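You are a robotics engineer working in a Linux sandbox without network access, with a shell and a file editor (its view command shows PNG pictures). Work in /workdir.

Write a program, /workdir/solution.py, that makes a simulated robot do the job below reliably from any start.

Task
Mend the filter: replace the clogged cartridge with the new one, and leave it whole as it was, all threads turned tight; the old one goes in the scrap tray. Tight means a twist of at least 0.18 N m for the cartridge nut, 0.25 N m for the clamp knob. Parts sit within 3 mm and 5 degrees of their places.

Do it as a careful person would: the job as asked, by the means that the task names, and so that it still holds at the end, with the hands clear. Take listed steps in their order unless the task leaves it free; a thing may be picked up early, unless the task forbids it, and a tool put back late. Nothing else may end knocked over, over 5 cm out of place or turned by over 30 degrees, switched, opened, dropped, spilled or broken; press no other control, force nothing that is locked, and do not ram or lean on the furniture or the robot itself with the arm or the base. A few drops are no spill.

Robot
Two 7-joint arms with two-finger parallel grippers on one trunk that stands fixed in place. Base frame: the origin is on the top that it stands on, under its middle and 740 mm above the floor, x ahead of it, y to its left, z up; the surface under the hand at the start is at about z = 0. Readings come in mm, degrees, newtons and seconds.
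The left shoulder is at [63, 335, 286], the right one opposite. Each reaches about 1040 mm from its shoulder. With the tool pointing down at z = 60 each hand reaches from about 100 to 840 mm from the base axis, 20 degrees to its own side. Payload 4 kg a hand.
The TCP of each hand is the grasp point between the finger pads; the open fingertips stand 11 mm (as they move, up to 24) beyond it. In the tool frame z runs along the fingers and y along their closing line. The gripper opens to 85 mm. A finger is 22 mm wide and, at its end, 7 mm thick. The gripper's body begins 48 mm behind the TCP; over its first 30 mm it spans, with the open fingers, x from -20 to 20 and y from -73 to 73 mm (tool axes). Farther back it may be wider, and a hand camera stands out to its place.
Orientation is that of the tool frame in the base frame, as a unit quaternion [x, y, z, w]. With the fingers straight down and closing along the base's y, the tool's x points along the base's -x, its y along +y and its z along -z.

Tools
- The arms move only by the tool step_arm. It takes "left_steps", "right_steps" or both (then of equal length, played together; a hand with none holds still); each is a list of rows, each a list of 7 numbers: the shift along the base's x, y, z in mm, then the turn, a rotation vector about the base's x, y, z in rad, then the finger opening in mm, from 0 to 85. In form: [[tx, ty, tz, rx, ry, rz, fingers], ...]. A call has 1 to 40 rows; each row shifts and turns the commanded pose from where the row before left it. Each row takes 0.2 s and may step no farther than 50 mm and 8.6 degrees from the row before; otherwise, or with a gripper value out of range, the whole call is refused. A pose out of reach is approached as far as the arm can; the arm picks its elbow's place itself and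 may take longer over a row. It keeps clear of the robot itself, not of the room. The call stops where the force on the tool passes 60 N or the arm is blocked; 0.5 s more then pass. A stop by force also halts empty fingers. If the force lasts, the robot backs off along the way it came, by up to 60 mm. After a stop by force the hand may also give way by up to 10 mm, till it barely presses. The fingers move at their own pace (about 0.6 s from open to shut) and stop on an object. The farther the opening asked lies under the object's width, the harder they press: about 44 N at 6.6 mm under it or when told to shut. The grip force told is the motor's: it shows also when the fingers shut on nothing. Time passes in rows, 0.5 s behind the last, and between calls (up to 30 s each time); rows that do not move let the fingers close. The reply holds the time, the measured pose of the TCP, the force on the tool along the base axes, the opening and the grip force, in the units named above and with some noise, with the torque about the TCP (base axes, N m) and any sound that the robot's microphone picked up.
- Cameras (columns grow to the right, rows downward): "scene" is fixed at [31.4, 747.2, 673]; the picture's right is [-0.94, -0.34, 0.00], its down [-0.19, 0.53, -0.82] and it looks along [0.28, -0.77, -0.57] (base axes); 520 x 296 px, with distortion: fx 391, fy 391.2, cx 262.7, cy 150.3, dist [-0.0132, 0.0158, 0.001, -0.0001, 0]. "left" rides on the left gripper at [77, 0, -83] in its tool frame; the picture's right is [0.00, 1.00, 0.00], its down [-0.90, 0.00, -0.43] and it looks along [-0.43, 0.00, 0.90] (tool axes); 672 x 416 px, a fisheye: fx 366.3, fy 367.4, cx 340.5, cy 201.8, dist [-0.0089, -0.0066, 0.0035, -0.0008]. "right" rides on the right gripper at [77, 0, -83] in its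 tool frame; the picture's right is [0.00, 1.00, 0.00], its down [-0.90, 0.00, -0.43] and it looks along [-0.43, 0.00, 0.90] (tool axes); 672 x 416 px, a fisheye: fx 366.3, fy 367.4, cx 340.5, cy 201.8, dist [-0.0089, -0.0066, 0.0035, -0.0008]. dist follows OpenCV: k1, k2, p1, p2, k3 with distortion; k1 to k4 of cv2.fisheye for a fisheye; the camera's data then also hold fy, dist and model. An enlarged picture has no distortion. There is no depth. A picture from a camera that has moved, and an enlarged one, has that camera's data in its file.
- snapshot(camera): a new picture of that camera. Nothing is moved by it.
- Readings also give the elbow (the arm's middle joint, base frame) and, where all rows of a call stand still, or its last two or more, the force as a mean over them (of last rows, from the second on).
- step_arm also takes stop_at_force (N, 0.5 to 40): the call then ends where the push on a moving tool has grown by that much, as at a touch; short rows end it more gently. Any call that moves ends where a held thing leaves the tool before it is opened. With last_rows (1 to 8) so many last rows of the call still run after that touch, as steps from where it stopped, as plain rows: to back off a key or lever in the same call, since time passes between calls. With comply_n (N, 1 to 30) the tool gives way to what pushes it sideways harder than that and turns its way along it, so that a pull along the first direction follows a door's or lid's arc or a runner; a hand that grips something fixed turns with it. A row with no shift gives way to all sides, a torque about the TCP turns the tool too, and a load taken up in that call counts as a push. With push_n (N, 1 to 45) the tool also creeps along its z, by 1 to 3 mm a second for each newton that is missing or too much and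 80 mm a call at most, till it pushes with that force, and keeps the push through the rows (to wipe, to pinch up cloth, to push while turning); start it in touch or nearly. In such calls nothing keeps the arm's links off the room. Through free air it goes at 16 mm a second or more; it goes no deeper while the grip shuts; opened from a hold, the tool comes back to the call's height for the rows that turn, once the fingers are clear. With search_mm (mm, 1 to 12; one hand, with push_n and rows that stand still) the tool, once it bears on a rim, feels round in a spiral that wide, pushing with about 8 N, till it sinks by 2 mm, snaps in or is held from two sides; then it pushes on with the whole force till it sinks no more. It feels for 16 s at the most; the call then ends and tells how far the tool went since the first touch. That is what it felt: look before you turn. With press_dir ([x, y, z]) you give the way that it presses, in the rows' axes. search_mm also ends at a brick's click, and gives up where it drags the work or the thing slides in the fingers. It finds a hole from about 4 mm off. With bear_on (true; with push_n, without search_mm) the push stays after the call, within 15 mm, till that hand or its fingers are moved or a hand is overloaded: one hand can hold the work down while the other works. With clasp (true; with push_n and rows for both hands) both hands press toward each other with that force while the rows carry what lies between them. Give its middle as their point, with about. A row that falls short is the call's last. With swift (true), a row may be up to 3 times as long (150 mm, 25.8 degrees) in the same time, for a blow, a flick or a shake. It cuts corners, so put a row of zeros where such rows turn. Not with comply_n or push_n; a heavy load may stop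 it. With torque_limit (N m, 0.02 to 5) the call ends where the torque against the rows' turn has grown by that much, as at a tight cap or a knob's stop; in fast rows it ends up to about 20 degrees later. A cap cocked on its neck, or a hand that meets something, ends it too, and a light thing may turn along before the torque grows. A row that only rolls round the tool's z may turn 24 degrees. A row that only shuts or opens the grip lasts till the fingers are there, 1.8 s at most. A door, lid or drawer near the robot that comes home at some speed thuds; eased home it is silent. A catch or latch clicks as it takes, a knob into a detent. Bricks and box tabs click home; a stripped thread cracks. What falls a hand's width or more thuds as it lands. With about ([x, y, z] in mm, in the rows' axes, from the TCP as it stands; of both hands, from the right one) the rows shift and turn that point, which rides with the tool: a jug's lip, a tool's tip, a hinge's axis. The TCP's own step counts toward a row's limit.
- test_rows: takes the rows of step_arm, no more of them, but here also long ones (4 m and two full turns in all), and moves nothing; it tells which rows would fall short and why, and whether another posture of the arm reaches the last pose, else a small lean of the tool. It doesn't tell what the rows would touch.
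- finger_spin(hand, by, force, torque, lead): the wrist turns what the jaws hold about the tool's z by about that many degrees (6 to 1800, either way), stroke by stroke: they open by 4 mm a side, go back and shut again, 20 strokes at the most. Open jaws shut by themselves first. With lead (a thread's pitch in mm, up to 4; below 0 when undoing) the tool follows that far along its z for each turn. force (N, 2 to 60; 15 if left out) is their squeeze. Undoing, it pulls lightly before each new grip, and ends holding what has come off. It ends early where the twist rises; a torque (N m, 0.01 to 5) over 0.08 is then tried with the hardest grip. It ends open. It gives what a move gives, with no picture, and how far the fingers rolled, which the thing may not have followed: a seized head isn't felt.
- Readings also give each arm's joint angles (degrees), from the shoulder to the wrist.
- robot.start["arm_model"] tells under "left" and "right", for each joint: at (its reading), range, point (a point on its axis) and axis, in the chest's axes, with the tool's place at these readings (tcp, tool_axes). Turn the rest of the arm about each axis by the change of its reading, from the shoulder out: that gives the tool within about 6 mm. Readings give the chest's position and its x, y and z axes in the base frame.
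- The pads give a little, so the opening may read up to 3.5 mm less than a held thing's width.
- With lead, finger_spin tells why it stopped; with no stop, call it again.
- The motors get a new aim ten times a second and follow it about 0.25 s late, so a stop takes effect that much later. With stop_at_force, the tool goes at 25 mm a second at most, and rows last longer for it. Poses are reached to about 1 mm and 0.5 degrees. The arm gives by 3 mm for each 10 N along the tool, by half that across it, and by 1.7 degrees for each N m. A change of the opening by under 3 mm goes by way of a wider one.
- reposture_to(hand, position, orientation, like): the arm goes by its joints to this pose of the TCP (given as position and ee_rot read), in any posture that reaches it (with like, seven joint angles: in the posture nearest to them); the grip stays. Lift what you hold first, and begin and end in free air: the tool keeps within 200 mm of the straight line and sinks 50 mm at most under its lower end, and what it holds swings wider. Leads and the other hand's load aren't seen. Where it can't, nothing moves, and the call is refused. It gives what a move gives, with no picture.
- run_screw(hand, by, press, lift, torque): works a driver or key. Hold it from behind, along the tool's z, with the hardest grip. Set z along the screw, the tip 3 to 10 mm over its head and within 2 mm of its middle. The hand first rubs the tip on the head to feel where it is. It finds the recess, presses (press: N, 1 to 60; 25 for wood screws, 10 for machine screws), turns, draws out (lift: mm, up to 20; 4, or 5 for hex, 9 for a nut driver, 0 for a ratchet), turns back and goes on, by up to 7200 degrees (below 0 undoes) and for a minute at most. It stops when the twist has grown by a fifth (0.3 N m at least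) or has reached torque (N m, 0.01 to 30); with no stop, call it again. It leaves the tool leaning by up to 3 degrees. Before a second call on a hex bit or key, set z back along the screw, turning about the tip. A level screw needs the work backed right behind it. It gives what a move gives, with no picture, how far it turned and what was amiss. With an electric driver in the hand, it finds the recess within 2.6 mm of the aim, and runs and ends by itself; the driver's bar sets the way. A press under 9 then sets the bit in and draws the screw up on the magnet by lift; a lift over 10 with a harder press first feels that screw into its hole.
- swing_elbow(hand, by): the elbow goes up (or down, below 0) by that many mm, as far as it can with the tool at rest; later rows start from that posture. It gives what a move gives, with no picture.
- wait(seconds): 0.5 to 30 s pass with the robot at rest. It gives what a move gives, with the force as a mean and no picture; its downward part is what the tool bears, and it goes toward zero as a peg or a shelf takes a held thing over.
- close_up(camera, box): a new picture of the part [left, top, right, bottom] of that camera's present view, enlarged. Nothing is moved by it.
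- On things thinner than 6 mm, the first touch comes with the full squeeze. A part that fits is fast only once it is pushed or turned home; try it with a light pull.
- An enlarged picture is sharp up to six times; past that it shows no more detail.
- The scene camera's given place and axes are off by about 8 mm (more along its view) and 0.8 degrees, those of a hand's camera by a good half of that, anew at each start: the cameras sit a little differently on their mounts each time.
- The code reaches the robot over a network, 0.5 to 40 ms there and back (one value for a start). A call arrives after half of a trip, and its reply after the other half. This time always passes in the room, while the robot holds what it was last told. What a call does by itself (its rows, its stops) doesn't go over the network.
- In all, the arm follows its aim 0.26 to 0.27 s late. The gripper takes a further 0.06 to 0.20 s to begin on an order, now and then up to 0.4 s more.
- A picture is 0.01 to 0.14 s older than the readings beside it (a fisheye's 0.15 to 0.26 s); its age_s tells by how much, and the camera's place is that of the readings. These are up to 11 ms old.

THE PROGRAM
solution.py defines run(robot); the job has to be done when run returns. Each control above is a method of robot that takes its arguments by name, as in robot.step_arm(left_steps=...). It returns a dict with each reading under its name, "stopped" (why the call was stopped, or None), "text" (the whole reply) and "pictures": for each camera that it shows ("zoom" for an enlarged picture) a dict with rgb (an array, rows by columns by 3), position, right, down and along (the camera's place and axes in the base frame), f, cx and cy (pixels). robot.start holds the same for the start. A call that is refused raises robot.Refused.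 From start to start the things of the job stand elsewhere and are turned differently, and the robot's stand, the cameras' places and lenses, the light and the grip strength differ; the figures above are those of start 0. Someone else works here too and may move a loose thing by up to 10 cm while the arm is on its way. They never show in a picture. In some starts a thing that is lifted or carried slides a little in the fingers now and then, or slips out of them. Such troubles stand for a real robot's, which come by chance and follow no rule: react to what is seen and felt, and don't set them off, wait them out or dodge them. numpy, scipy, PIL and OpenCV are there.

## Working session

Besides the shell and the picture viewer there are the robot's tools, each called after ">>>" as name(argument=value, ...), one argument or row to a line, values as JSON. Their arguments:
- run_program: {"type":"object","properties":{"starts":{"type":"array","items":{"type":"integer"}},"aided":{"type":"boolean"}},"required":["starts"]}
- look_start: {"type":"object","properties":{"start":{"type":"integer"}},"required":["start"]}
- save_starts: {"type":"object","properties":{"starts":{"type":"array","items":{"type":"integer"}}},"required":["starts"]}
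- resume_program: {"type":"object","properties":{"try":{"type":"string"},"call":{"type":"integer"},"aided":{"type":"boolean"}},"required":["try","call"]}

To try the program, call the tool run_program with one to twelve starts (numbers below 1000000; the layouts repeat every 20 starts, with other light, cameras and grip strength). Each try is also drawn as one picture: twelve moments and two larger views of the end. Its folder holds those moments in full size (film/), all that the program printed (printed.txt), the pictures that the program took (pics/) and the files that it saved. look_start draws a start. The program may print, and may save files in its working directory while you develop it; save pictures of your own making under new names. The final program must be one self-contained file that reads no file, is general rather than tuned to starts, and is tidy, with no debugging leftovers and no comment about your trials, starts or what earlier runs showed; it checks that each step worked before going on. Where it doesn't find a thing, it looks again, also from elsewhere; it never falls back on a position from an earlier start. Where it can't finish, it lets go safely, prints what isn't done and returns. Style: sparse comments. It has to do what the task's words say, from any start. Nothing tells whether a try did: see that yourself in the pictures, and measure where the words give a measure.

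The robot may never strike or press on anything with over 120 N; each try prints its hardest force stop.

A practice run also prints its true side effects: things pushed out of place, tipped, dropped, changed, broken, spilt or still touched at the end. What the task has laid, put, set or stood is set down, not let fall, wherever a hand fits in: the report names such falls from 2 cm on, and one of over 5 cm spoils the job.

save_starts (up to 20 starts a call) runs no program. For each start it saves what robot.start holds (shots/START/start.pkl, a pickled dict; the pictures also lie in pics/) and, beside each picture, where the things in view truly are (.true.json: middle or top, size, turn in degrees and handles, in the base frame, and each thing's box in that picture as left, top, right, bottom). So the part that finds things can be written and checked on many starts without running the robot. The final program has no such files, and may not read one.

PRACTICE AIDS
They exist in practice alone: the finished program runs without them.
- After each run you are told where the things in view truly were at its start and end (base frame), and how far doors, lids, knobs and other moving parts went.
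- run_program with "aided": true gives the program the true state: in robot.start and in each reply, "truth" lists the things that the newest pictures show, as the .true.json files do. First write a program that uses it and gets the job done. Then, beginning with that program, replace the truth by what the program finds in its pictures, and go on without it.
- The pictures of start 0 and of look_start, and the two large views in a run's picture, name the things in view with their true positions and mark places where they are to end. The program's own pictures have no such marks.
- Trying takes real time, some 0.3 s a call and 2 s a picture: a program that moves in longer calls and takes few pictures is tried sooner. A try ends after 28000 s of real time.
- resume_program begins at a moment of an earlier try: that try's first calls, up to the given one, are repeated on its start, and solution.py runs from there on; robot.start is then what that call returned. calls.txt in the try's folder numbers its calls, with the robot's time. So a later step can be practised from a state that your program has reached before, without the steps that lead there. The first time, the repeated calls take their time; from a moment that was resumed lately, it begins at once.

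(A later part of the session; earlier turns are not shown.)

View /workdir/view/a.png

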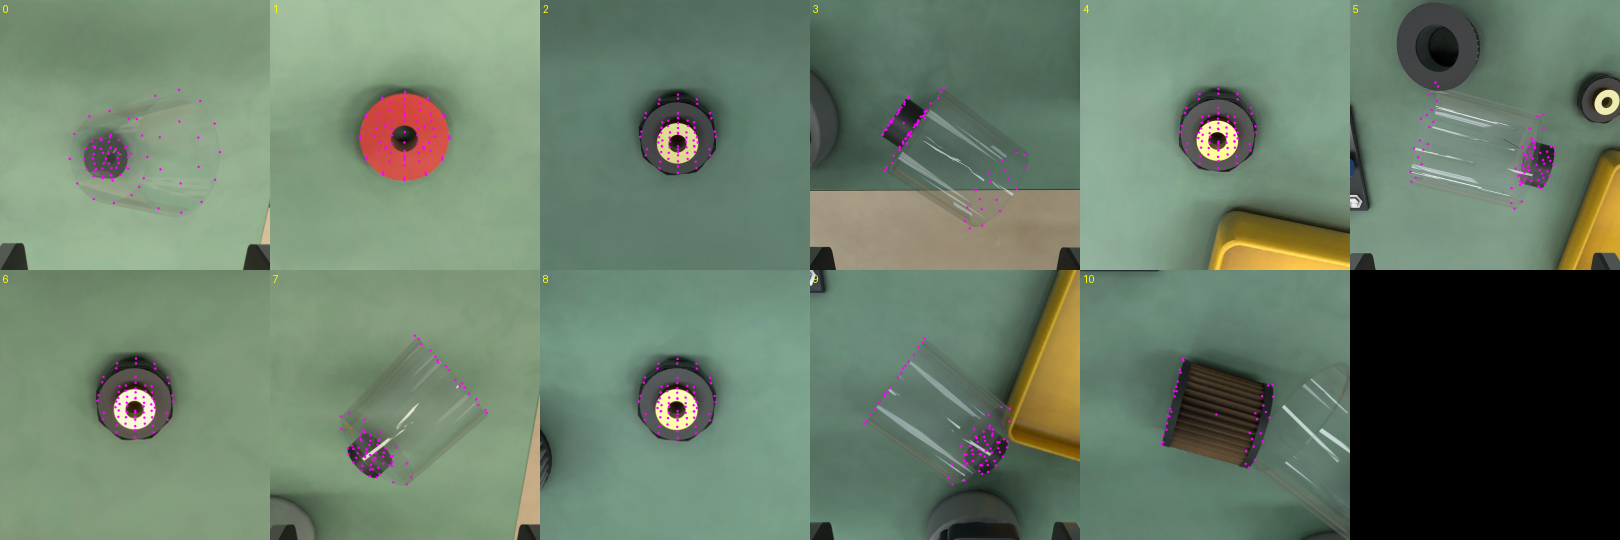

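```bash
cd /workdir && ls && ls src src_v14 dev && wc -l src/*.py && cat src/a_head.py src/b_hand.py
```

```text
dev
pics
runs
shots
solution.py
src
src_old
src_v14
start0
view
dev:
base.py
cal010.pkl
common.py
ds.py
fit1.py
fit2.py
hooks.py
inhand.py
seg.py
sh.py
t_dims.py
t_fit.py
t_ov.py
t_ov2.py
t_rest.py
t_seat.py
t_spot.py
t_survey.py
vis0.py
x_drop.py

src:
a_head.py
b_hand.py
c_view.py
d_scene.py
e_pilot.py
f_job.py

src_v14:
a_head.py
b_hand.py
c_view.py
d_scene.py
e_pilot.py
f_job.py
  151 src/a_head.py
  147 src/b_hand.py
  272 src/c_view.py
  136 src/d_scene.py
   85 src/e_pilot.py
  344 src/f_job.py
 1135 total
"""Mends the filter with the right arm, guided by that hand's camera and by touch."""
import re
from contextlib import suppress
from dataclasses import dataclass, replace
from functools import partial
from itertools import product
from typing import NamedTuple

import cv2
import numpy as np
from scipy.ndimage import map_coordinates
from scipy.spatial.transform import Rotation as Rot

UP = np.array([0.0, 0.0, 1.0])
FINGERS_DOWN = Rot.from_quat([0, 1, 0, 0])
ROD_TOP = 143
FILTER_TOP = 158
TRAY_FLOOR = 4
WRIST = 310
HUB = (280, 0)
YAWS = np.arange(-315, 76, 15.0)
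DETOURS = (HUB, (200, -70), (200, 60), (290, -130), (140, 110), (380, 0))
LOOKOUTS = ((230, -170), (330, -110), (320, 60), (220, 130))
MORE_LOOKOUTS = ((380, -250), (420, 0), (330, 200), (170, 50))

# The closed filter: its opaque cylinders, and its sharp circles as radius, height, channel and sign inside.
FILTER_SOLIDS = ((27, 34, 89), (21, 89, 92), (15, 92, 107), (18, 120, 143), (20, 143, 158))
FILTER_RINGS = ((48, 43, 'light', 1), (43, 43, 'light', -1), (35.5, 35, 'light', 1), (21.1, 92, 'red', 1))


class Trouble(Exception):
    """A step did not work."""


@dataclass(frozen=True)
class Part:
    """A round part, in mm from the middle of its foot."""
    name: str
    solids: tuple                 # opaque cylinders (radius, from height, to height); the fingers hold the last
    leans: tuple                  # angles from upright at which it can rest
    width: float                  # between the fingers
    grip: float                   # height of the TCP when they hold it
    seat: float                   # height of its foot on the filter
    mouth: float                  # how far over the seat it first has to fit
    pitch: float = 0
    twist: float = 0              # N m to tighten it with
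    glass: tuple = ()
    colour: str = 'dark'
    edge: tuple = ('light', -1)   # channel that shows its outline, and its sign inside

    @property
    def hull(self):
        return self.glass + self.solids

    @property
    def radius(self):
        return max(solid[0] for solid in self.hull)

    @property
    def height(self):
        return self.solids[-1][2]

    @property
    def core(self):
        """Height of the middle of the solid that the fingers hold."""
        return sum(self.solids[-1][1:]) / 2

    @property
    def opening(self):
        return min(85, self.width + 28)

    @property
    def points(self):
        """The core, then points all over the hull."""
        return np.vstack([self.core * UP, *(disc(r, z) for r, *ends in self.hull for z in ends)])

    def level(self, height, lean):
        """How far a point of the axis is over the ground when the part leans."""
        sin, cos = np.sin(np.radians(abs(lean))), np.cos(np.radians(lean))
        return max(r * sin + (height - z) * cos for r, *ends in self.hull for z in ends)


KNOB = Part('clamp knob', ((9.5, 0, 10), (19, 10.5, 21.3)), (0, 48, 90, 180), 39.5, 25, 136, 7, pitch=1.25, twist=0.42)
COVER = Part('cover', ((18, 86, 102.5),), (0, 90, 141), 36, 110, 34, 23, glass=((40, 0, 85),))
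NUT = Part('cartridge nut', ((21, 0, 3.5), (14.5, 3.5, 18)), (0, 113, 180), 29.5, 29.5, 89, 11, pitch=1.75, twist=0.3,
           colour='nut', edge=('red', 1))
OLD = Part('clogged cartridge', ((27, 0, 55.5),), (0, 90), 54, 65, 34, 7, colour='thing')
NEW = replace(OLD, name='new cartridge')


class Rest(NamedTuple):
    """How a part lies: its foot, and how far and which way its axis leans."""
    foot: np.ndarray
    lean: float = 0.0
    way: float = 0.0

    @property
    def rot(self):
        return Rot.from_euler('ZY', [self.way, self.lean], degrees=True)

    def place(self, points):
        return self.foot + self.rot.apply(points)


def attitude(yaw, tilt=0.0):
    """Fingers down with the camera looking along yaw, then swung by tilt that way."""
    return Rot.from_euler('ZY', [yaw, -tilt], degrees=True) * FINGERS_DOWN


def heading(angle):
    return np.array([np.cos(np.radians(angle)), np.sin(np.radians(angle)), 0.0])


def wrap(angle):
    return (angle + 180) % 360 - 180


def at(xy, z):
    return np.array([xy[0], xy[1], z], float)


def gap(a, b):
    return float(np.hypot(a[0] - b[0], a[1] - b[1]))


def circle(radius, z, count=24):
    angles = np.arange(count) * 2 * np.pi / count
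    return np.c_[radius * np.cos(angles), radius * np.sin(angles), np.full(count, float(z))]


def disc(radius, z):
    return np.r_[circle(radius, z, 12), circle(radius / 2, z, 6)]


def grid(x_range, y_range, step):
    x, y = np.meshgrid(np.arange(*x_range, step), np.arange(*y_range, step), indexing='ij')
    return np.c_[x.ravel(), y.ravel(), np.zeros(x.size)]


def between(path, step, turn):
    """Cuts a path of (position, yaw, tilt) into small steps; yields each as x, y, z, yaw, tilt."""
    corners = [np.r_[corner] for corner in path]
    for start, end in zip(corners, corners[1:]):
        way = end - start
        count = int(np.ceil(max(np.linalg.norm(way[:3]) / step, np.hypot(*way[3:]) / turn) - 1e-6))
        yield from np.linspace(start, end, count + 1)[1:]


def finger_reach(opening):
    """How far the fingertips stand beyond the TCP."""
    return np.interp(opening, [0, 30, 38, 54, 70, 85], [24, 23.5, 22.6, 20, 16.5, 11])


class Hand:
    """The right hand: what it was told, what it reads, and its basic moves."""

    def __init__(self, robot):
        self.robot = robot
        self.yaw, self.wrist = 0.0, robot.start['right_joint angles'][-1]
        self.opening = 85.0
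        self.held = None
        self.read(robot.start)
        self.resync()

    def read(self, reply):
        self.pos = np.array(reply['right_position'], float)
        self.rot = Rot.from_quat(reply['right_ee_rot'])
        self.width = reply['right_gripper_width']
        self.force = np.array(reply.get('right_mean force', reply['right_contact_force']), float)
        self.torque = reply['right_torque'][2]
        wrist = reply['right_joint angles'][-1]
        expected = self.yaw + wrist - self.wrist
        closing = self.rot.apply([0, 1, 0])
        self.yaw = expected + wrap(np.degrees(np.arctan2(-closing[0], closing[1])) - expected)
        self.wrist = wrist

    def resync(self):
        self.aim, self.aim_rot, self.aim_yaw = self.pos.copy(), self.rot, self.yaw
        fingers = self.rot.apply(UP)
        self.aim_tilt = np.degrees(np.arctan2(fingers @ heading(self.yaw), -fingers[2]))

    def poses(self, path, step, turn):
        """Positions and rotations from the commanded pose through a path of (position, yaw, tilt)."""
        last = np.r_[self.aim, self.aim_yaw, self.aim_tilt]
        for pos, yaw, tilt in path:
            way = np.r_[pos, yaw, tilt] - last
            count = int(np.ceil(max(1, np.linalg.norm(way[:3]) / step, np.hypot(*way[3:]) / turn)))
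            for pose in np.linspace(last, last + way, count + 1)[1:]:
                yield pose[:3], attitude(*pose[3:])
            last = last + way

    def rows(self, path, step, turn):
        poses = [(self.aim, self.aim_rot), *self.poses(path, step, turn)]
        return [[float(v) for v in (*(pos - last), *(rot * last_rot.inv()).as_rotvec(), self.opening)]
                for (last, last_rot), (pos, rot) in zip(poses, poses[1:])]

    def still(self, count=1):
        return [[0.0] * 6 + [float(self.opening)]] * count

    def play(self, rows, **options):
        """Runs rows; True if all of them ran."""
        for first in range(0, len(rows), 40):
            reply = self.robot.step_arm(right_steps=rows[first:first + 40], **options)
            self.read(reply)
            cut = bool(reply['stopped']) or 'out of reach' in reply['text']
            if cut and "on the row's line" in reply['text']:
                way = np.array(rows[0][:3]) / (np.linalg.norm(rows[0][:3]) + 1e-9)
                self.aim = self.aim + way * (way @ (self.pos - self.aim))
            elif cut:
                self.resync()
            if self.held and (self.width < self.held.width - 8 or 'left the tool' in reply['text']):
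                self.resync()
                self.held = None
                raise Trouble('it slipped out of the fingers')
            if cut:
                return False
        return True

    def attempt(self, pos=None, yaw=None, tilt=None, step=45, turn=8, rest=0, **options):
        pos = self.aim if pos is None else np.array(pos, float)
        yaw = self.aim_yaw if yaw is None else yaw
        tilt = self.aim_tilt if tilt is None else tilt
        rows = self.rows([(pos, yaw, tilt)], step, turn) + self.still(rest)
        self.aim, self.aim_rot, self.aim_yaw, self.aim_tilt = pos.copy(), attitude(yaw, tilt), yaw, tilt
        return self.play(rows, **options)

    def go(self, pos=None, yaw=None, tilt=None, **options):
        if not self.attempt(pos, yaw, tilt, **options):
            raise Trouble('the arm was stopped on its way')

    def settle(self, pos, yaw=None, tilt=0.0, within=0.45):
        """Goes to a pose and takes out what is left of the sideways error."""
        self.go(pos, yaw, tilt, rest=1)
        for _ in range(4):
            error = (pos - self.pos) * [1, 1, 0]
            if np.linalg.norm(error) < within:
                break
            self.go(self.aim + 0.7 * error, rest=1)

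    def rise(self, z):
        if self.aim[2] < z - 0.5:
            self.go(at(self.aim, z), step=30)

    def feel_down(self, z, force=4.0, step=4):
        """Sinks to z or to the first touch; True at a touch."""
        return not self.attempt(at(self.aim, z), step=step, stop_at_force=force)

    def roll(self, yaw, rise=0.0, **options):
        return self.attempt(self.aim + rise * UP, yaw, 0.0, turn=23.5, **options)

    def fingers(self, opening):
        self.opening = float(np.clip(opening, 0, 85))
        self.play(self.still())

    def pause(self):
        self.read(self.robot.wait(seconds=0.5))

    def grasp(self, part, width=None):
        self.fingers(0)
        if abs(self.width - (width or part.width)) > 3.5:
            raise Trouble('the fingers did not close on it')
        self.held = part

    def release(self, opening):
        self.held = None
        self.fingers(opening)

    def comes_up(self):
        """Pulls lightly; a part that is on its thread holds the hand back."""
        start = self.aim.copy()
        self.go(start + 4 * UP, rest=3)
        if self.force[2] > -2.5:
            return True
        self.go(start)
        return False

    def feel_in(self):
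        """Feels round for the hole that a held part has missed, and pushes it home."""
        self.play(self.still(5), push_n=10, search_mm=3)
        self.resync()

    def reposture(self):
        """Brings the arm into its elbow-up posture over the middle of the table."""
        try:
            self.read(self.robot.reposture_to(hand='right', position=[290, -90, 390], orientation=[0, 1, 0, 0],
                                              like=[45, 0, 0, 90, 0, 90, 135]))
        except self.robot.Refused:
            return
        self.resync()

    def short_rows(self, path, step, turn):
        """For each test row along a path, whether it would fall short."""
        rows = self.rows(path, step, turn)
        found = re.search(r'fall short: rows? ([\d, ]+)', self.robot.test_rows(right_steps=rows)['text'])
        short = np.zeros(len(rows), bool)
        if found:
            short[[int(k) - 1 for k in re.findall(r'\d+', found.group(1))]] = True
        return short
```

```bash
cd /workdir && cat src/c_view.py
```

```text
class Camera:
    """The hand's camera: its mount as given, and a correction found from pictures."""

    def __init__(self, hand):
        self.hand = hand
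        self.lens = hand.robot.start['pictures']['right']
        back = hand.rot.inv()
        self.place = back.apply(self.lens['position'] - hand.pos)
        self.axes = back.apply([self.lens[k] for k in ('right', 'down', 'along')])
        self.fix = np.zeros(6)

    def mount(self):
        turn = Rot.from_rotvec(np.radians(self.fix[:3])).as_matrix()
        return self.place + self.fix[3:] @ self.axes, turn @ self.axes

    def wide(self):
        self.hand.pause()
        return View(self, self.hand.robot.snapshot(camera='right')['pictures']['right'])

    def close(self, point, radius):
        """An enlarged picture of a ball around a point."""
        self.hand.pause()
        whole = View(self, self.lens)
        size = np.array(self.lens['rgb'].shape[1::-1])
        half = min(radius * whole.scale(point), size[1] / 2)
        middle = np.clip(whole.project(point), half, size - half)
        box = [int(v) for v in (*(middle - half), *(middle + half))]
        return View(self, self.hand.robot.close_up(camera='right', box=box)['pictures']['zoom'])


class View:
    """One picture, with the pose of the hand that took it."""

    def __init__(self, camera, picture):
        self.camera = camera
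        self.pos, self.rot, self.opening = camera.hand.pos, camera.hand.rot, camera.hand.width
        self.focal = np.array([picture['f'], picture.get('fy', picture['f'])])
        self.middle = np.array([picture['cx'], picture['cy']])
        self.fisheye = picture['dist'] if picture.get('model') == 'fisheye' else None
        self.rgb = cv2.GaussianBlur(picture['rgb'].astype(np.float32), (0, 0), 1.0)
        self.size = np.array(self.rgb.shape[1::-1])
        self.refresh()
        log = np.log(self.rgb + 12)
        light, tint = log.mean(2), log[..., [0, 2]] - log[..., [1]]
        green = (tint.sum(2) < -0.2) & (tint.max(2) < 0.02)
        green = green if green.mean() > 0.02 else np.ones_like(green)
        light = light - np.median(light[green])
        table = (np.linalg.norm(tint - np.median(tint[green], 0), axis=2) < 0.13) & (light > -0.6)
        tray = (tint[..., 0] > 0.05) & (tint[..., 1] < -0.35) & (light > -0.9)
        self.maps = dict(light=light, red=tint[..., 0], green=-tint.sum(2), table=table, tray=tray, bare=table | tray, thing=~table & ~tray,
                         dark=(light < -0.3) & ~table, nut=(tint[..., 0] > 0.3) & (tint[..., 1] > -0.25))

    def refresh(self):
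        place, axes = self.camera.mount()
        self.eye, self.axes = self.pos + self.rot.apply(place), self.rot.apply(axes)

    def project(self, points):
        p = (points - self.eye) @ self.axes.T
        if self.fisheye is None:
            return p[..., :2] / p[..., 2:] * self.focal + self.middle
        off = np.hypot(p[..., 0], p[..., 1]) + 1e-9
        angle = np.arctan2(off, p[..., 2])
        bent = angle * np.polyval([*self.fisheye[::-1], 1], angle ** 2)
        return p[..., :2] * (bent / off)[..., None] * self.focal + self.middle

    def on_level(self, pixels, z):
        """Where the rays through these pixels meet a level."""
        m = (np.asarray(pixels, float) - self.middle) / self.focal
        if self.fisheye is not None:
            bent = np.linalg.norm(m, axis=-1, keepdims=True) + 1e-9
            angle = bent / np.polyval([*self.fisheye[::-1], 1], bent ** 2)
            m = m / bent * np.tan(np.minimum(angle, 1.5))
        rays = np.concatenate([m, np.ones_like(m[..., :1])], -1) @ self.axes
        return self.eye + rays * (z - self.eye[2]) / np.minimum(rays[..., 2:], -1e-3)

    def slopes(self, channel):
        if (channel, 'slopes') not in self.maps:
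            self.maps[channel, 'slopes'] = np.gradient(cv2.GaussianBlur(self.maps[channel], (0, 0), 2.5))[::-1]
        return self.maps[channel, 'slopes']

    def scale(self, point):
        """Pixels to a mm at a point."""
        return self.focal[0] / np.linalg.norm(point - self.eye)

    def inside(self, pixels):
        return ((pixels > 1) & (pixels < self.size - 2)).all(-1)

    def shows(self, name, points):
        """The named map at these points; nought outside the picture."""
        pixels = self.project(points)
        u, v = np.moveaxis(np.clip(np.rint(pixels), 0, self.size - 1).astype(int), -1, 0)
        return self.maps[name][v, u] * self.inside(pixels)

    def behind_fingers(self, points):
        """Whether the line of sight to these points also meets a finger."""
        back = self.rot.inv()
        eye = back.apply(self.eye - self.pos)
        rays = back.apply(points - self.eye)
        hit = np.zeros(len(points), bool)
        for x in (-12, 0, 12):
            p = eye + rays * (x - eye[0]) / np.minimum(rays[:, :1], -1e-6)
            side = np.abs(p[:, 1]) - self.opening / 2
            hit |= (p[:, 2] < finger_reach(self.opening) + 2) & (side > -2) & (side < 16 + np.maximum(-p[:, 2], 0))
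        return hit


def meets(points, eye, solids, grow=0.0, beyond=False):
    """Whether the sight line to each point (or on past it) passes through a coaxial cylinder."""
    way = eye - points
    way[:, 2] += 1e-9
    nearest = -(points[:, :2] * way[:, :2]).sum(1) / (way[:, :2] ** 2).sum(1)
    hit = np.zeros(len(points), bool)
    for radius, low, high in solids:
        ends = np.clip(np.sort((np.array([low, high]) - points[:, 2:]) / way[:, 2:]), -9 if beyond else 0, 1)
        t = np.clip(nearest, ends[:, 0], ends[:, 1])[:, None]
        hit |= (np.hypot(*(points + way * t)[:, :2].T) < radius + grow) & (ends[:, 1] > ends[:, 0] + 1e-3)
    return hit


def find_edges(view, kind, points, outer, span):
    """Looks for an edge within span mm across each point: the points with one, their pixels and normals."""
    pixels = view.project(points)
    normals = view.project(outer) - pixels
    normals /= np.linalg.norm(normals, axis=1, keepdims=True)
    reach = max(2.0, span * view.scale(points[0]))
    steps = np.arange(-reach - 1, reach + 1.01, 0.5)
    line = pixels[:, None] + normals[:, None] * steps[:, None]
    channel, sign = kind
    values = map_coordinates(view.maps[channel], [line[..., 1], line[..., 0]], order=1, mode='nearest')
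    slope = sign * (values[:, :-2] - values[:, 2:])
    best = np.clip(slope.argmax(1), 1, slope.shape[1] - 2)
    before, peak, after = (slope[np.arange(len(best)), best + k] for k in (-1, 0, 1))
    good = (peak > 0.04) & (peak >= before) & (peak >= after) & view.inside(line).all(1)
    offset = steps[best + 1] + 0.25 * (before - after) / np.minimum(before - 2 * peak + after, -1e-6)
    return points[good], (pixels + normals * offset[:, None])[good], normals[good]


def filter_edges(view, base):
    """The filter's sharp circles where they show: kind of edge, points, and the same a little outward."""
    for radius, z, *kind in FILTER_RINGS:
        points, outer = circle(radius, z, 96), circle(radius + 0.5, z, 96)
        hidden = meets(points, view.eye - base, [s for s in FILTER_SOLIDS if s[2] > z + 1], 2)
        seen = ~hidden & ~view.behind_fingers(points + base)
        if seen.any():
            yield kind, points[seen] + base, outer[seen] + base


def part_edges(part, rot, kind, view, foot):
    """A part's outline in a view: its end circles where they bound it, and its sides if it leans."""
    eye = rot.inv().apply(view.eye - foot)

    def outline(grow):
        lines = [circle(r + grow, z, 96) for r, *ends in part.solids for z in ends]
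        for (r, low, high), side in product(part.solids, (-1, 1) if abs(rot.apply(UP)[2]) < 0.9 else ()):
            touch = np.arctan2(eye[1], eye[0]) + side * np.arccos(min(r / np.hypot(*eye[:2]), 1))
            lines.append((r + grow) * heading(np.degrees(touch)) + np.arange(low + 1, high, 1.5)[:, None] * UP)
        return np.concatenate(lines)

    points, outer = foot + rot.apply(outline(0)), foot + rot.apply(outline(0.3))
    seen = ~meets(outline(0.3), eye, part.solids, beyond=True) & ~view.behind_fingers(points)
    if seen.any():
        yield kind, points[seen], outer[seen]


def best_shift(view, edges, span):
    """The shift in pixels, up to span mm, that lays these edges best on the picture's."""
    votes, reach = 0.0, None
    for (channel, sign), points, outer in edges:
        reach = reach or int(span * view.scale(points[0]))
        slopes = [np.pad(slope, reach) for slope in view.slopes(channel)]
        pixels = view.project(points)
        normals = view.project(outer) - pixels
        normals *= -sign / np.linalg.norm(normals, axis=1, keepdims=True)
        keep = view.inside(pixels)
        for (u, v), normal in zip(np.rint(pixels[keep]).astype(int), normals[keep]):
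            window = np.s_[v:v + 2 * reach + 1:2, u:u + 2 * reach + 1:2]
            votes += np.clip(slopes[0][window] * normal[0] + slopes[1][window] * normal[1], -0.04, 0.04)
    if np.ndim(votes) == 0:
        return np.zeros(2)
    return 2 * np.array(np.unravel_index(np.argmax(votes), votes.shape))[::-1] - reach


def solve(start, misses, middle, spread, scale):
    """Robust least squares for misses (mm) that count little beyond scale, with a prior."""
    x = np.array(start, float)
    for _ in range(5):
        miss = misses(x)
        slope = np.array([(misses(x + 0.01 * e) - miss) / 0.01 for e in np.eye(len(x))]).T
        weight = 1.5 / (1 + (miss / scale) ** 2)
        x -= np.linalg.solve(slope.T * weight @ slope + np.diag(1 / spread ** 2),
                             slope.T * weight @ miss + (x - middle) / spread ** 2)
    return x, misses(x)


def fit_edges(views, edges, place, core, x, prior, span):
    """Fits values x so that the edges of a thing at place(x) meet the pictures'; also gives the share met."""
    def mark_misses(x):
        point = place(x) + core
        return np.concatenate([(v.project(point) - mark) / v.scale(point) for v, mark in zip(views, marks)])

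    def edge_misses(x):
        shift = place(x) - foot
        return np.concatenate([((v.project(p + shift) - u) * n).sum(1) / v.scale(foot + core) for v, p, u, n in found])

    foot = place(x)
    marks = [view.project(foot + core) + best_shift(view, edges(view, foot), span) for view in views]
    x, _ = solve(x, mark_misses, *prior, 10)
    for span in (4, 2.5, 1.5, 1):
        foot = place(x)
        sought = [(view, edge) for view in views for edge in edges(view, foot)]
        found = [(view, *find_edges(view, *edge, span)) for view, edge in sought]
        if sum(len(points) for _, points, _, _ in found) < 10:
            return x, 0.0
        x, misses = solve(x, edge_misses, *prior, 0.35 * span)
    return x, (np.abs(misses) < 0.9).sum() / sum(len(edge[1]) for _, edge in sought)


def fit_filter(camera, views, xy, span):
    """The filter's axis, fitted together with the camera's correction."""
    def place(x):
        camera.fix = x[2:]
        for view in views:
            view.refresh()
        return at(x, 0)

    prior = np.r_[xy, np.zeros(6)], np.array([30, 30, 0.5, 0.5, 0.5, 4, 4, 4])
    x, met = fit_edges(views, filter_edges, place, 55 * UP, np.r_[xy, camera.fix], prior, span)
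    return x[:2], met


def fit_part(part, views, rest, span, spread=(20, 20, 0.01)):
    """Shifts a part until its outline meets the pictures'; also gives the share met."""
    edges = partial(part_edges, part, rest.rot, KIND(part, rest))
    prior = rest.foot, np.array(spread)
    foot, met = fit_edges(views, edges, np.array, rest.rot.apply(part.core * UP), rest.foot, prior, span)
    return rest._replace(foot=foot), met


def KIND(part, rest):
    return part.edge


def fit_rest(part, views, ground):
    """How a part lies with its core over a point of the ground; also gives the share of its outline met."""
    def attempt(over, lean, way, span):
        offset = Rest(ground, lean, way).rot.apply(part.core * UP)
        foot = at(over, ground[2] + part.level(part.core, lean)) - offset
        return fit_part(part, views, Rest(foot, lean, way), span)

    best = attempt(ground, 0, 0, 22)
    if best[1] > 0.75:
        return best
    fits = [attempt(ground, lean, way, 22) for lean in part.leans for way in range(0, 360, 12 if lean % 180 else 360)]
    rest, met = max(fits, key=lambda fit: fit[1])
    if rest.lean % 180:
        core = rest.place(part.core * UP)
        rest, met = max((attempt(core, rest.lean, rest.way + turn, 3) for turn in range(-8, 9, 2)), key=lambda fit: fit[1])
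        if part.glass and rest.lean == 90:
            other = attempt(core, 90, rest.way + 180, 3)[0]
            rest = max(rest, other, key=lambda r: sum(haze(view, r.place(GLASS_POINTS)) for view in views))
    return rest, met


GLASS_POINTS = np.concatenate([disc(36, z) for z in range(5, 75, 5)])


def haze(view, points):
    """How much the table's green is dulled at these points, as by glass."""
    dull = np.median(view.maps['green'][view.maps['table']]) - view.shows('green', points)
    return np.where(view.shows('tray', points) | ~view.inside(view.project(points)), 0.01, np.clip(dull, 0, 0.06)).mean()
```

```bash
cd /workdir && cat src/d_scene.py src/e_pilot.py
```

```text
def share(view, name, places, points):
    return view.shows(name, places[:, None] + points).mean(1)


def spot_filter(views):
    """Rough places of the filter, best first: a red nut over a plate with bare table around it."""
    found = []
    for view in views:
        count, _, stats, middles = cv2.connectedComponentsWithStats(view.maps['nut'].astype(np.uint8))
        for k in range(1, count):
            rough = view.on_level(middles[k], 92)
            area = stats[k, 4] / view.scale(rough) ** 2
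            if 100 < area < 2500:
                places = at(rough, 0) + grid((-30, 31), (-30, 31), 3)
                score = sum(filter_score(v, places) for v in views) / len(views)
                found.append((score.max(), places[score.argmax(), :2]))
    return [xy for score, xy in sorted(found, key=lambda f: -f[0]) if score > 0.25]


def filter_score(view, places):
    covered = 1 - share(view, 'table', places, np.r_[circle(47, 10), circle(18, FILTER_TOP), circle(19, 92)])
    alone = share(view, 'table', places, circle(95, 0))
    snug = share(view, 'table', places, circle(62, 5)) + share(view, 'table', places, circle(27, FILTER_TOP))
    red = share(view, 'nut', places, circle(18, 92)) - share(view, 'nut', places, circle(25, 92))
    return covered ** 4 * alone * (0.4 + red + 0.1 * snug)


def spot_tray(views):
    """Middle, axes and half sizes of the yellow tray, from a view that shows the whole of it."""
    best, least = None, 45
    for view in views:
        mask = view.maps['tray'].astype(np.uint8)
        outlines = [c[:, 0] for c in cv2.findContours(mask, cv2.RETR_EXTERNAL, cv2.CHAIN_APPROX_NONE)[0] if len(c) > 100]
        if outlines:
            points = view.on_level(max(outlines, key=len), 36)[:, :2]
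            middle, size, angle = cv2.minAreaRect(points.astype(np.float32))
            misfit = np.abs(np.sort(size) - [140, 160]).sum()
            if misfit < least:
                least = misfit
                best = np.array(middle), np.array([heading(angle)[:2], heading(angle + 90)[:2]]), np.array(size) / 2
    return best


def spot_part(part, views, leans):
    """Rough places, best first, of lone things of a part's size and colour that no view sees through."""
    radius, low, high = part.solids[-1]
    clear = max(solid[0] for solid in part.solids) + 6
    ranked = []
    for lean in leans:
        z, size = part.level(part.core, lean), min(radius, (high - low) / 2) if lean % 180 else radius
        inner = np.r_[circle(0.6 * size, z, 12), circle(0.8 * size, z, 12)]
        outer = np.r_[circle(clear, z), circle(clear + 0.3 * (high - low), z)]
        places = grid((-100, 760), (-560, 561), 6)
        for view in views:
            places = places[share(view, 'bare', places, inner[::5]) < 0.55]
        places = places[sum(share(view, part.colour, places, inner[::5]) for view in views) > 0.7]
        scores = [share(v, part.colour, places, inner) * share(v, 'bare', places, outer) ** 2 for v in views]
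        solid = np.mean([1 - share(v, 'bare', places, inner) for v in views], 0)
        score = np.sort(scores, 0)[-2:].mean(0) * solid ** 2
        ranked += zip(score[score > 0.2], places[score > 0.2])
    found = []
    for score, place in sorted(ranked, key=lambda r: -r[0]):
        if all(gap(place, other) > 35 for _, other in found):
            found.append((score, place))
    return found


class Scene:
    """Where things are, and how much room they leave the hand."""
    LEVELS = np.arange(0, 300, 20)

    def __init__(self, start):
        self.shoulder, self.left_shoulder = (
            at(start['arm_model'][side]['point'][0], 0) + start['chest position'] for side in ('right', 'left'))
        self.cells = grid((-100, 760), (-560, 561), 10)
        self.open = np.zeros((len(self.cells), len(self.LEVELS)), bool)
        self.filter = None
        self.tray = None
        self.mounted = dict.fromkeys((KNOB, COVER, NUT, OLD), 0.0)   # height over the seat
        self.loose = {}                                              # place of the foot

    def near(self, xy, radius):
        return np.hypot(*(self.cells[:, :2] - xy[:2]).T) < radius

    def carve(self, view):
        """Space through which the table is seen is empty."""
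        self.open |= view.shows('table', self.cells[:, None] + self.LEVELS[:, None] * UP)

    def in_tray(self, points, margin=0.0):
        middle, axes, half = self.tray
        return (np.abs((points[..., :2] - middle) @ axes.T) < half + margin).all(-1)

    def obstacles(self, skip=None):
        """Points on top of everything that stands on the table, but for one part or the filter's stack."""
        heights = 20.0 * np.cumprod(~self.open, 1).sum(1)
        low = self.near(self.filter, 100) | self.in_tray(self.cells, 20)
        heights[low] = np.minimum(heights[low], 40)
        heights[self.in_tray(self.cells, 4)] = 40
        heights[self.in_tray(self.cells, -10)] = TRAY_FLOOR
        tops = [self.cells[heights > 0] + heights[heights > 0, None] * UP]
        tops += [at(xy, 0) + circle(60, 350) for xy in (self.shoulder, self.left_shoulder)]
        if skip != 'filter':
            tops.append(at(self.filter, 0) + np.r_[disc(42, 125), disc(21, FILTER_TOP)])
        tops += [at(xy, 0) + disc(part.radius, part.height) for part, xy in self.loose.items() if part != skip]
        return np.concatenate(tops)

    def free_spots(self, part):
        """Bare places on the table with room for a part and the hand, best first."""
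        tops = self.obstacles(part)
        places = grid((100, 520), (-400, 400), 15)
        reach = np.hypot(*(places - self.shoulder)[:, :2].T)
        need = part.radius + np.interp(tops[:, 2], [20, 60, 100, 200], [50, 60, 85, 110])
        spare = np.array([(np.hypot(*(tops - p)[:, :2].T) - need).min() for p in places])
        cost = np.hypot(*(places[:, :2] - self.filter).T) + 20 * np.maximum(-spare, 0) + 2 * np.maximum(380 - reach, 0)
        return [places[k] for k in np.argsort(cost) if spare[k] > -30 and 320 < reach[k] < 620]


def hand_balls(opening, load=None):
    """Balls in the tool's frame that wrap the hand, its camera and its load."""
    side, tip = opening / 2, finger_reach(opening)
    half = [(0, side + 3, tip - 9, 10), (0, side + 6, -10, 13), (0, side + 16, -35, 17),
            (0, max(side + 10, 35), -63, 22), (0, 20, -63, 22)]
    whole = [(0, 0, -115, 48), (45, 0, -100, 25), (77, 0, -95, 30)]
    if load:
        whole.append((0, 0, load.grip - load.radius / 2, 1.15 * load.radius))
    return np.array(half + [(x, -y, z, r) for x, y, z, r in half] + whole, float)


def clearance(tops, pos, rot, balls):
    """Room between the hand in a pose and the obstacles."""
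    close = (np.hypot(*(tops[:, :2] - pos[:2]).T) < 230) & (tops[:, 2] > pos[2] - 170)
    way = (pos + rot.apply(balls[:, :3]))[:, None] - tops[close]
    way[..., 2] = np.maximum(way[..., 2], 0)
    return (np.linalg.norm(way, axis=2).min(1, initial=200) - balls[:, 3]).min()


class Pilot:
    """Finds poses and ways for the hand among the things on the table."""

    def __init__(self, hand, scene):
        self.hand, self.scene = hand, scene

    def park_left(self):
        """Swings the idle arm out to its own side."""
        robot, shoulder = self.hand.robot, self.scene.left_shoulder
        pos = np.array(robot.start['left_position'], float)
        way = (pos - shoulder)[:2]
        angles = np.linspace(np.degrees(np.arctan2(way[1], way[0])), 55, 17)
        radii, levels = np.linspace(np.linalg.norm(way), 330, 17), np.linspace(pos[2], 430, 17)
        path = [at(shoulder, z) + r * heading(a) for a, r, z in zip(angles, radii, levels)]
        turn = float(np.radians(angles[1] - angles[0]))
        robot.step_arm(left_steps=[[*map(float, d), 0.0, 0.0, turn, 85.0] for d in np.diff(path, axis=0)])

    def route(self, pos, yaw, tilt=0.0):
        """Waypoints over everything to a pose, by a way that is in reach and as free as may be; or None."""
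        hand = self.hand
        if gap(pos, hand.aim) < 25 and abs(yaw - hand.aim_yaw) < 1 and abs(tilt - hand.aim_tilt) < 1:
            return [(at(hand.aim, max(pos[2], hand.aim[2])), yaw, tilt), (pos, yaw, tilt)]
        hang = hand.held.grip if hand.held else 25
        tops, balls = self.scene.obstacles('filter'), hand_balls(hand.opening, hand.held)
        firsts = dict.fromkeys((hand.aim_yaw, yaw, float(np.clip(hand.aim_yaw, -230, 10))))
        ways = []
        for level, detour, first in product((FILTER_TOP + 8, 290), (False, True), firsts):
            end = at(pos, max(pos[2], level + hang))
            start, via = at(hand.aim, max(hand.aim[2], level + hang)), at(HUB, end[2]) if detour else end
            way = [(start, hand.aim_yaw, hand.aim_tilt), (start, hand.aim_yaw, 0), (start, first, 0), (via, first, 0),
                   (via, yaw, 0), (end, yaw, 0), (end, yaw, tilt), (pos, yaw, tilt)]
            aloft = [pose for pose in hand.poses(way, 40, 40) if pose[0][2] > level + hang - 1]
            if min(clearance(tops, *pose, balls) for pose in aloft) < 8:
                ways.append(way)
            elif not hand.short_rows(way, 120, 35).any():
                return way
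        return next((way for way in ways[::-1] if not hand.short_rows(way, 120, 35).any()), None)

    def travel(self, pos, yaw, tilt=0.0):
        hand, way = self.hand, self.route(pos, yaw, tilt)
        if way is None:
            raise Trouble('the arm has no way there')
        for place, turn, lean in way:
            if abs(turn - hand.aim_yaw) > 0.01:
                hand.go(place, turn, lean, turn=8 if lean else 23.5)
            elif np.linalg.norm(place - hand.aim) > 0.01 or abs(lean - hand.aim_tilt) > 0.01:
                hand.go(place, tilt=lean, step=30 if hand.held else 45)

    def choose(self, poses, opening, skip=None):
        """Of these (position, yaw, tilt), a handy one that is in reach and leaves the hand room; or None."""
        hand, ranked = self.hand, []
        tops, balls = self.scene.obstacles(skip), hand_balls(opening)
        for pos, yaw, tilt in poses:
            rot = attitude(yaw, tilt)
            room = clearance(tops, pos, rot, balls)
            if room > -2 and 268 < np.linalg.norm(pos - WRIST * rot.apply(UP) - self.scene.shoulder) < 725:
                ranked.append((abs(yaw - hand.aim_yaw) / 25 + abs(tilt) / 3 - min(room, 28), pos, float(yaw), float(tilt)))
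        for _, pos, yaw, tilt in sorted(ranked, key=lambda p: p[0])[:14]:
            there = [(at(HUB, 270), hand.aim_yaw, 0), (at(HUB, 270), yaw, 0), (pos + 100 * UP, yaw, tilt), (pos, yaw, tilt)]
            if not hand.short_rows(there, 1000, 80)[-2:].any() and self.route(pos + 60 * UP, yaw, tilt):
                return pos, yaw, tilt
        return None

    def stance(self, part, foot, tilts=(0,)):
        """A pose in which the hand holds a part, as it does on the filter, with its foot at a point; or None."""
        poses = [(foot - part.grip * attitude(yaw, tilt).apply(UP), yaw, tilt)
                 for yaw in (self.hand.aim_yaw, *YAWS[1:-1]) for tilt in tilts]
        return self.choose(poses, part.opening, part)

    def free_sweep(self):
        """The widest range of yaws through which the hand can roll over the filter."""
        hand, xy = self.hand, self.scene.filter
        tops = self.scene.obstacles('filter')
        free = np.array([clearance(tops, at(xy, 99), attitude(y), hand_balls(60)) > 10 for y in YAWS])
        here = int(np.abs(YAWS - hand.aim_yaw).argmin())
        for z, (end, order) in product((99, 135, 190, 280), ((0, -1), (-1, 1))):
            short = hand.short_rows([(at(xy, z), YAWS[here], 0), (at(xy, z), YAWS[end], 0)], 1000, 15)
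            free[here::order] &= ~short[-len(YAWS[here::order]):]
        edges = np.flatnonzero(np.diff(np.r_[0, free, 0])).reshape(-1, 2)
        first, last = max(edges, key=np.diff) if len(edges) else (0, 0)
        if last - first < 7:
            raise Trouble('the hand has no room to turn over the filter')
        return YAWS[first] + 10, YAWS[last - 1] - 10
```

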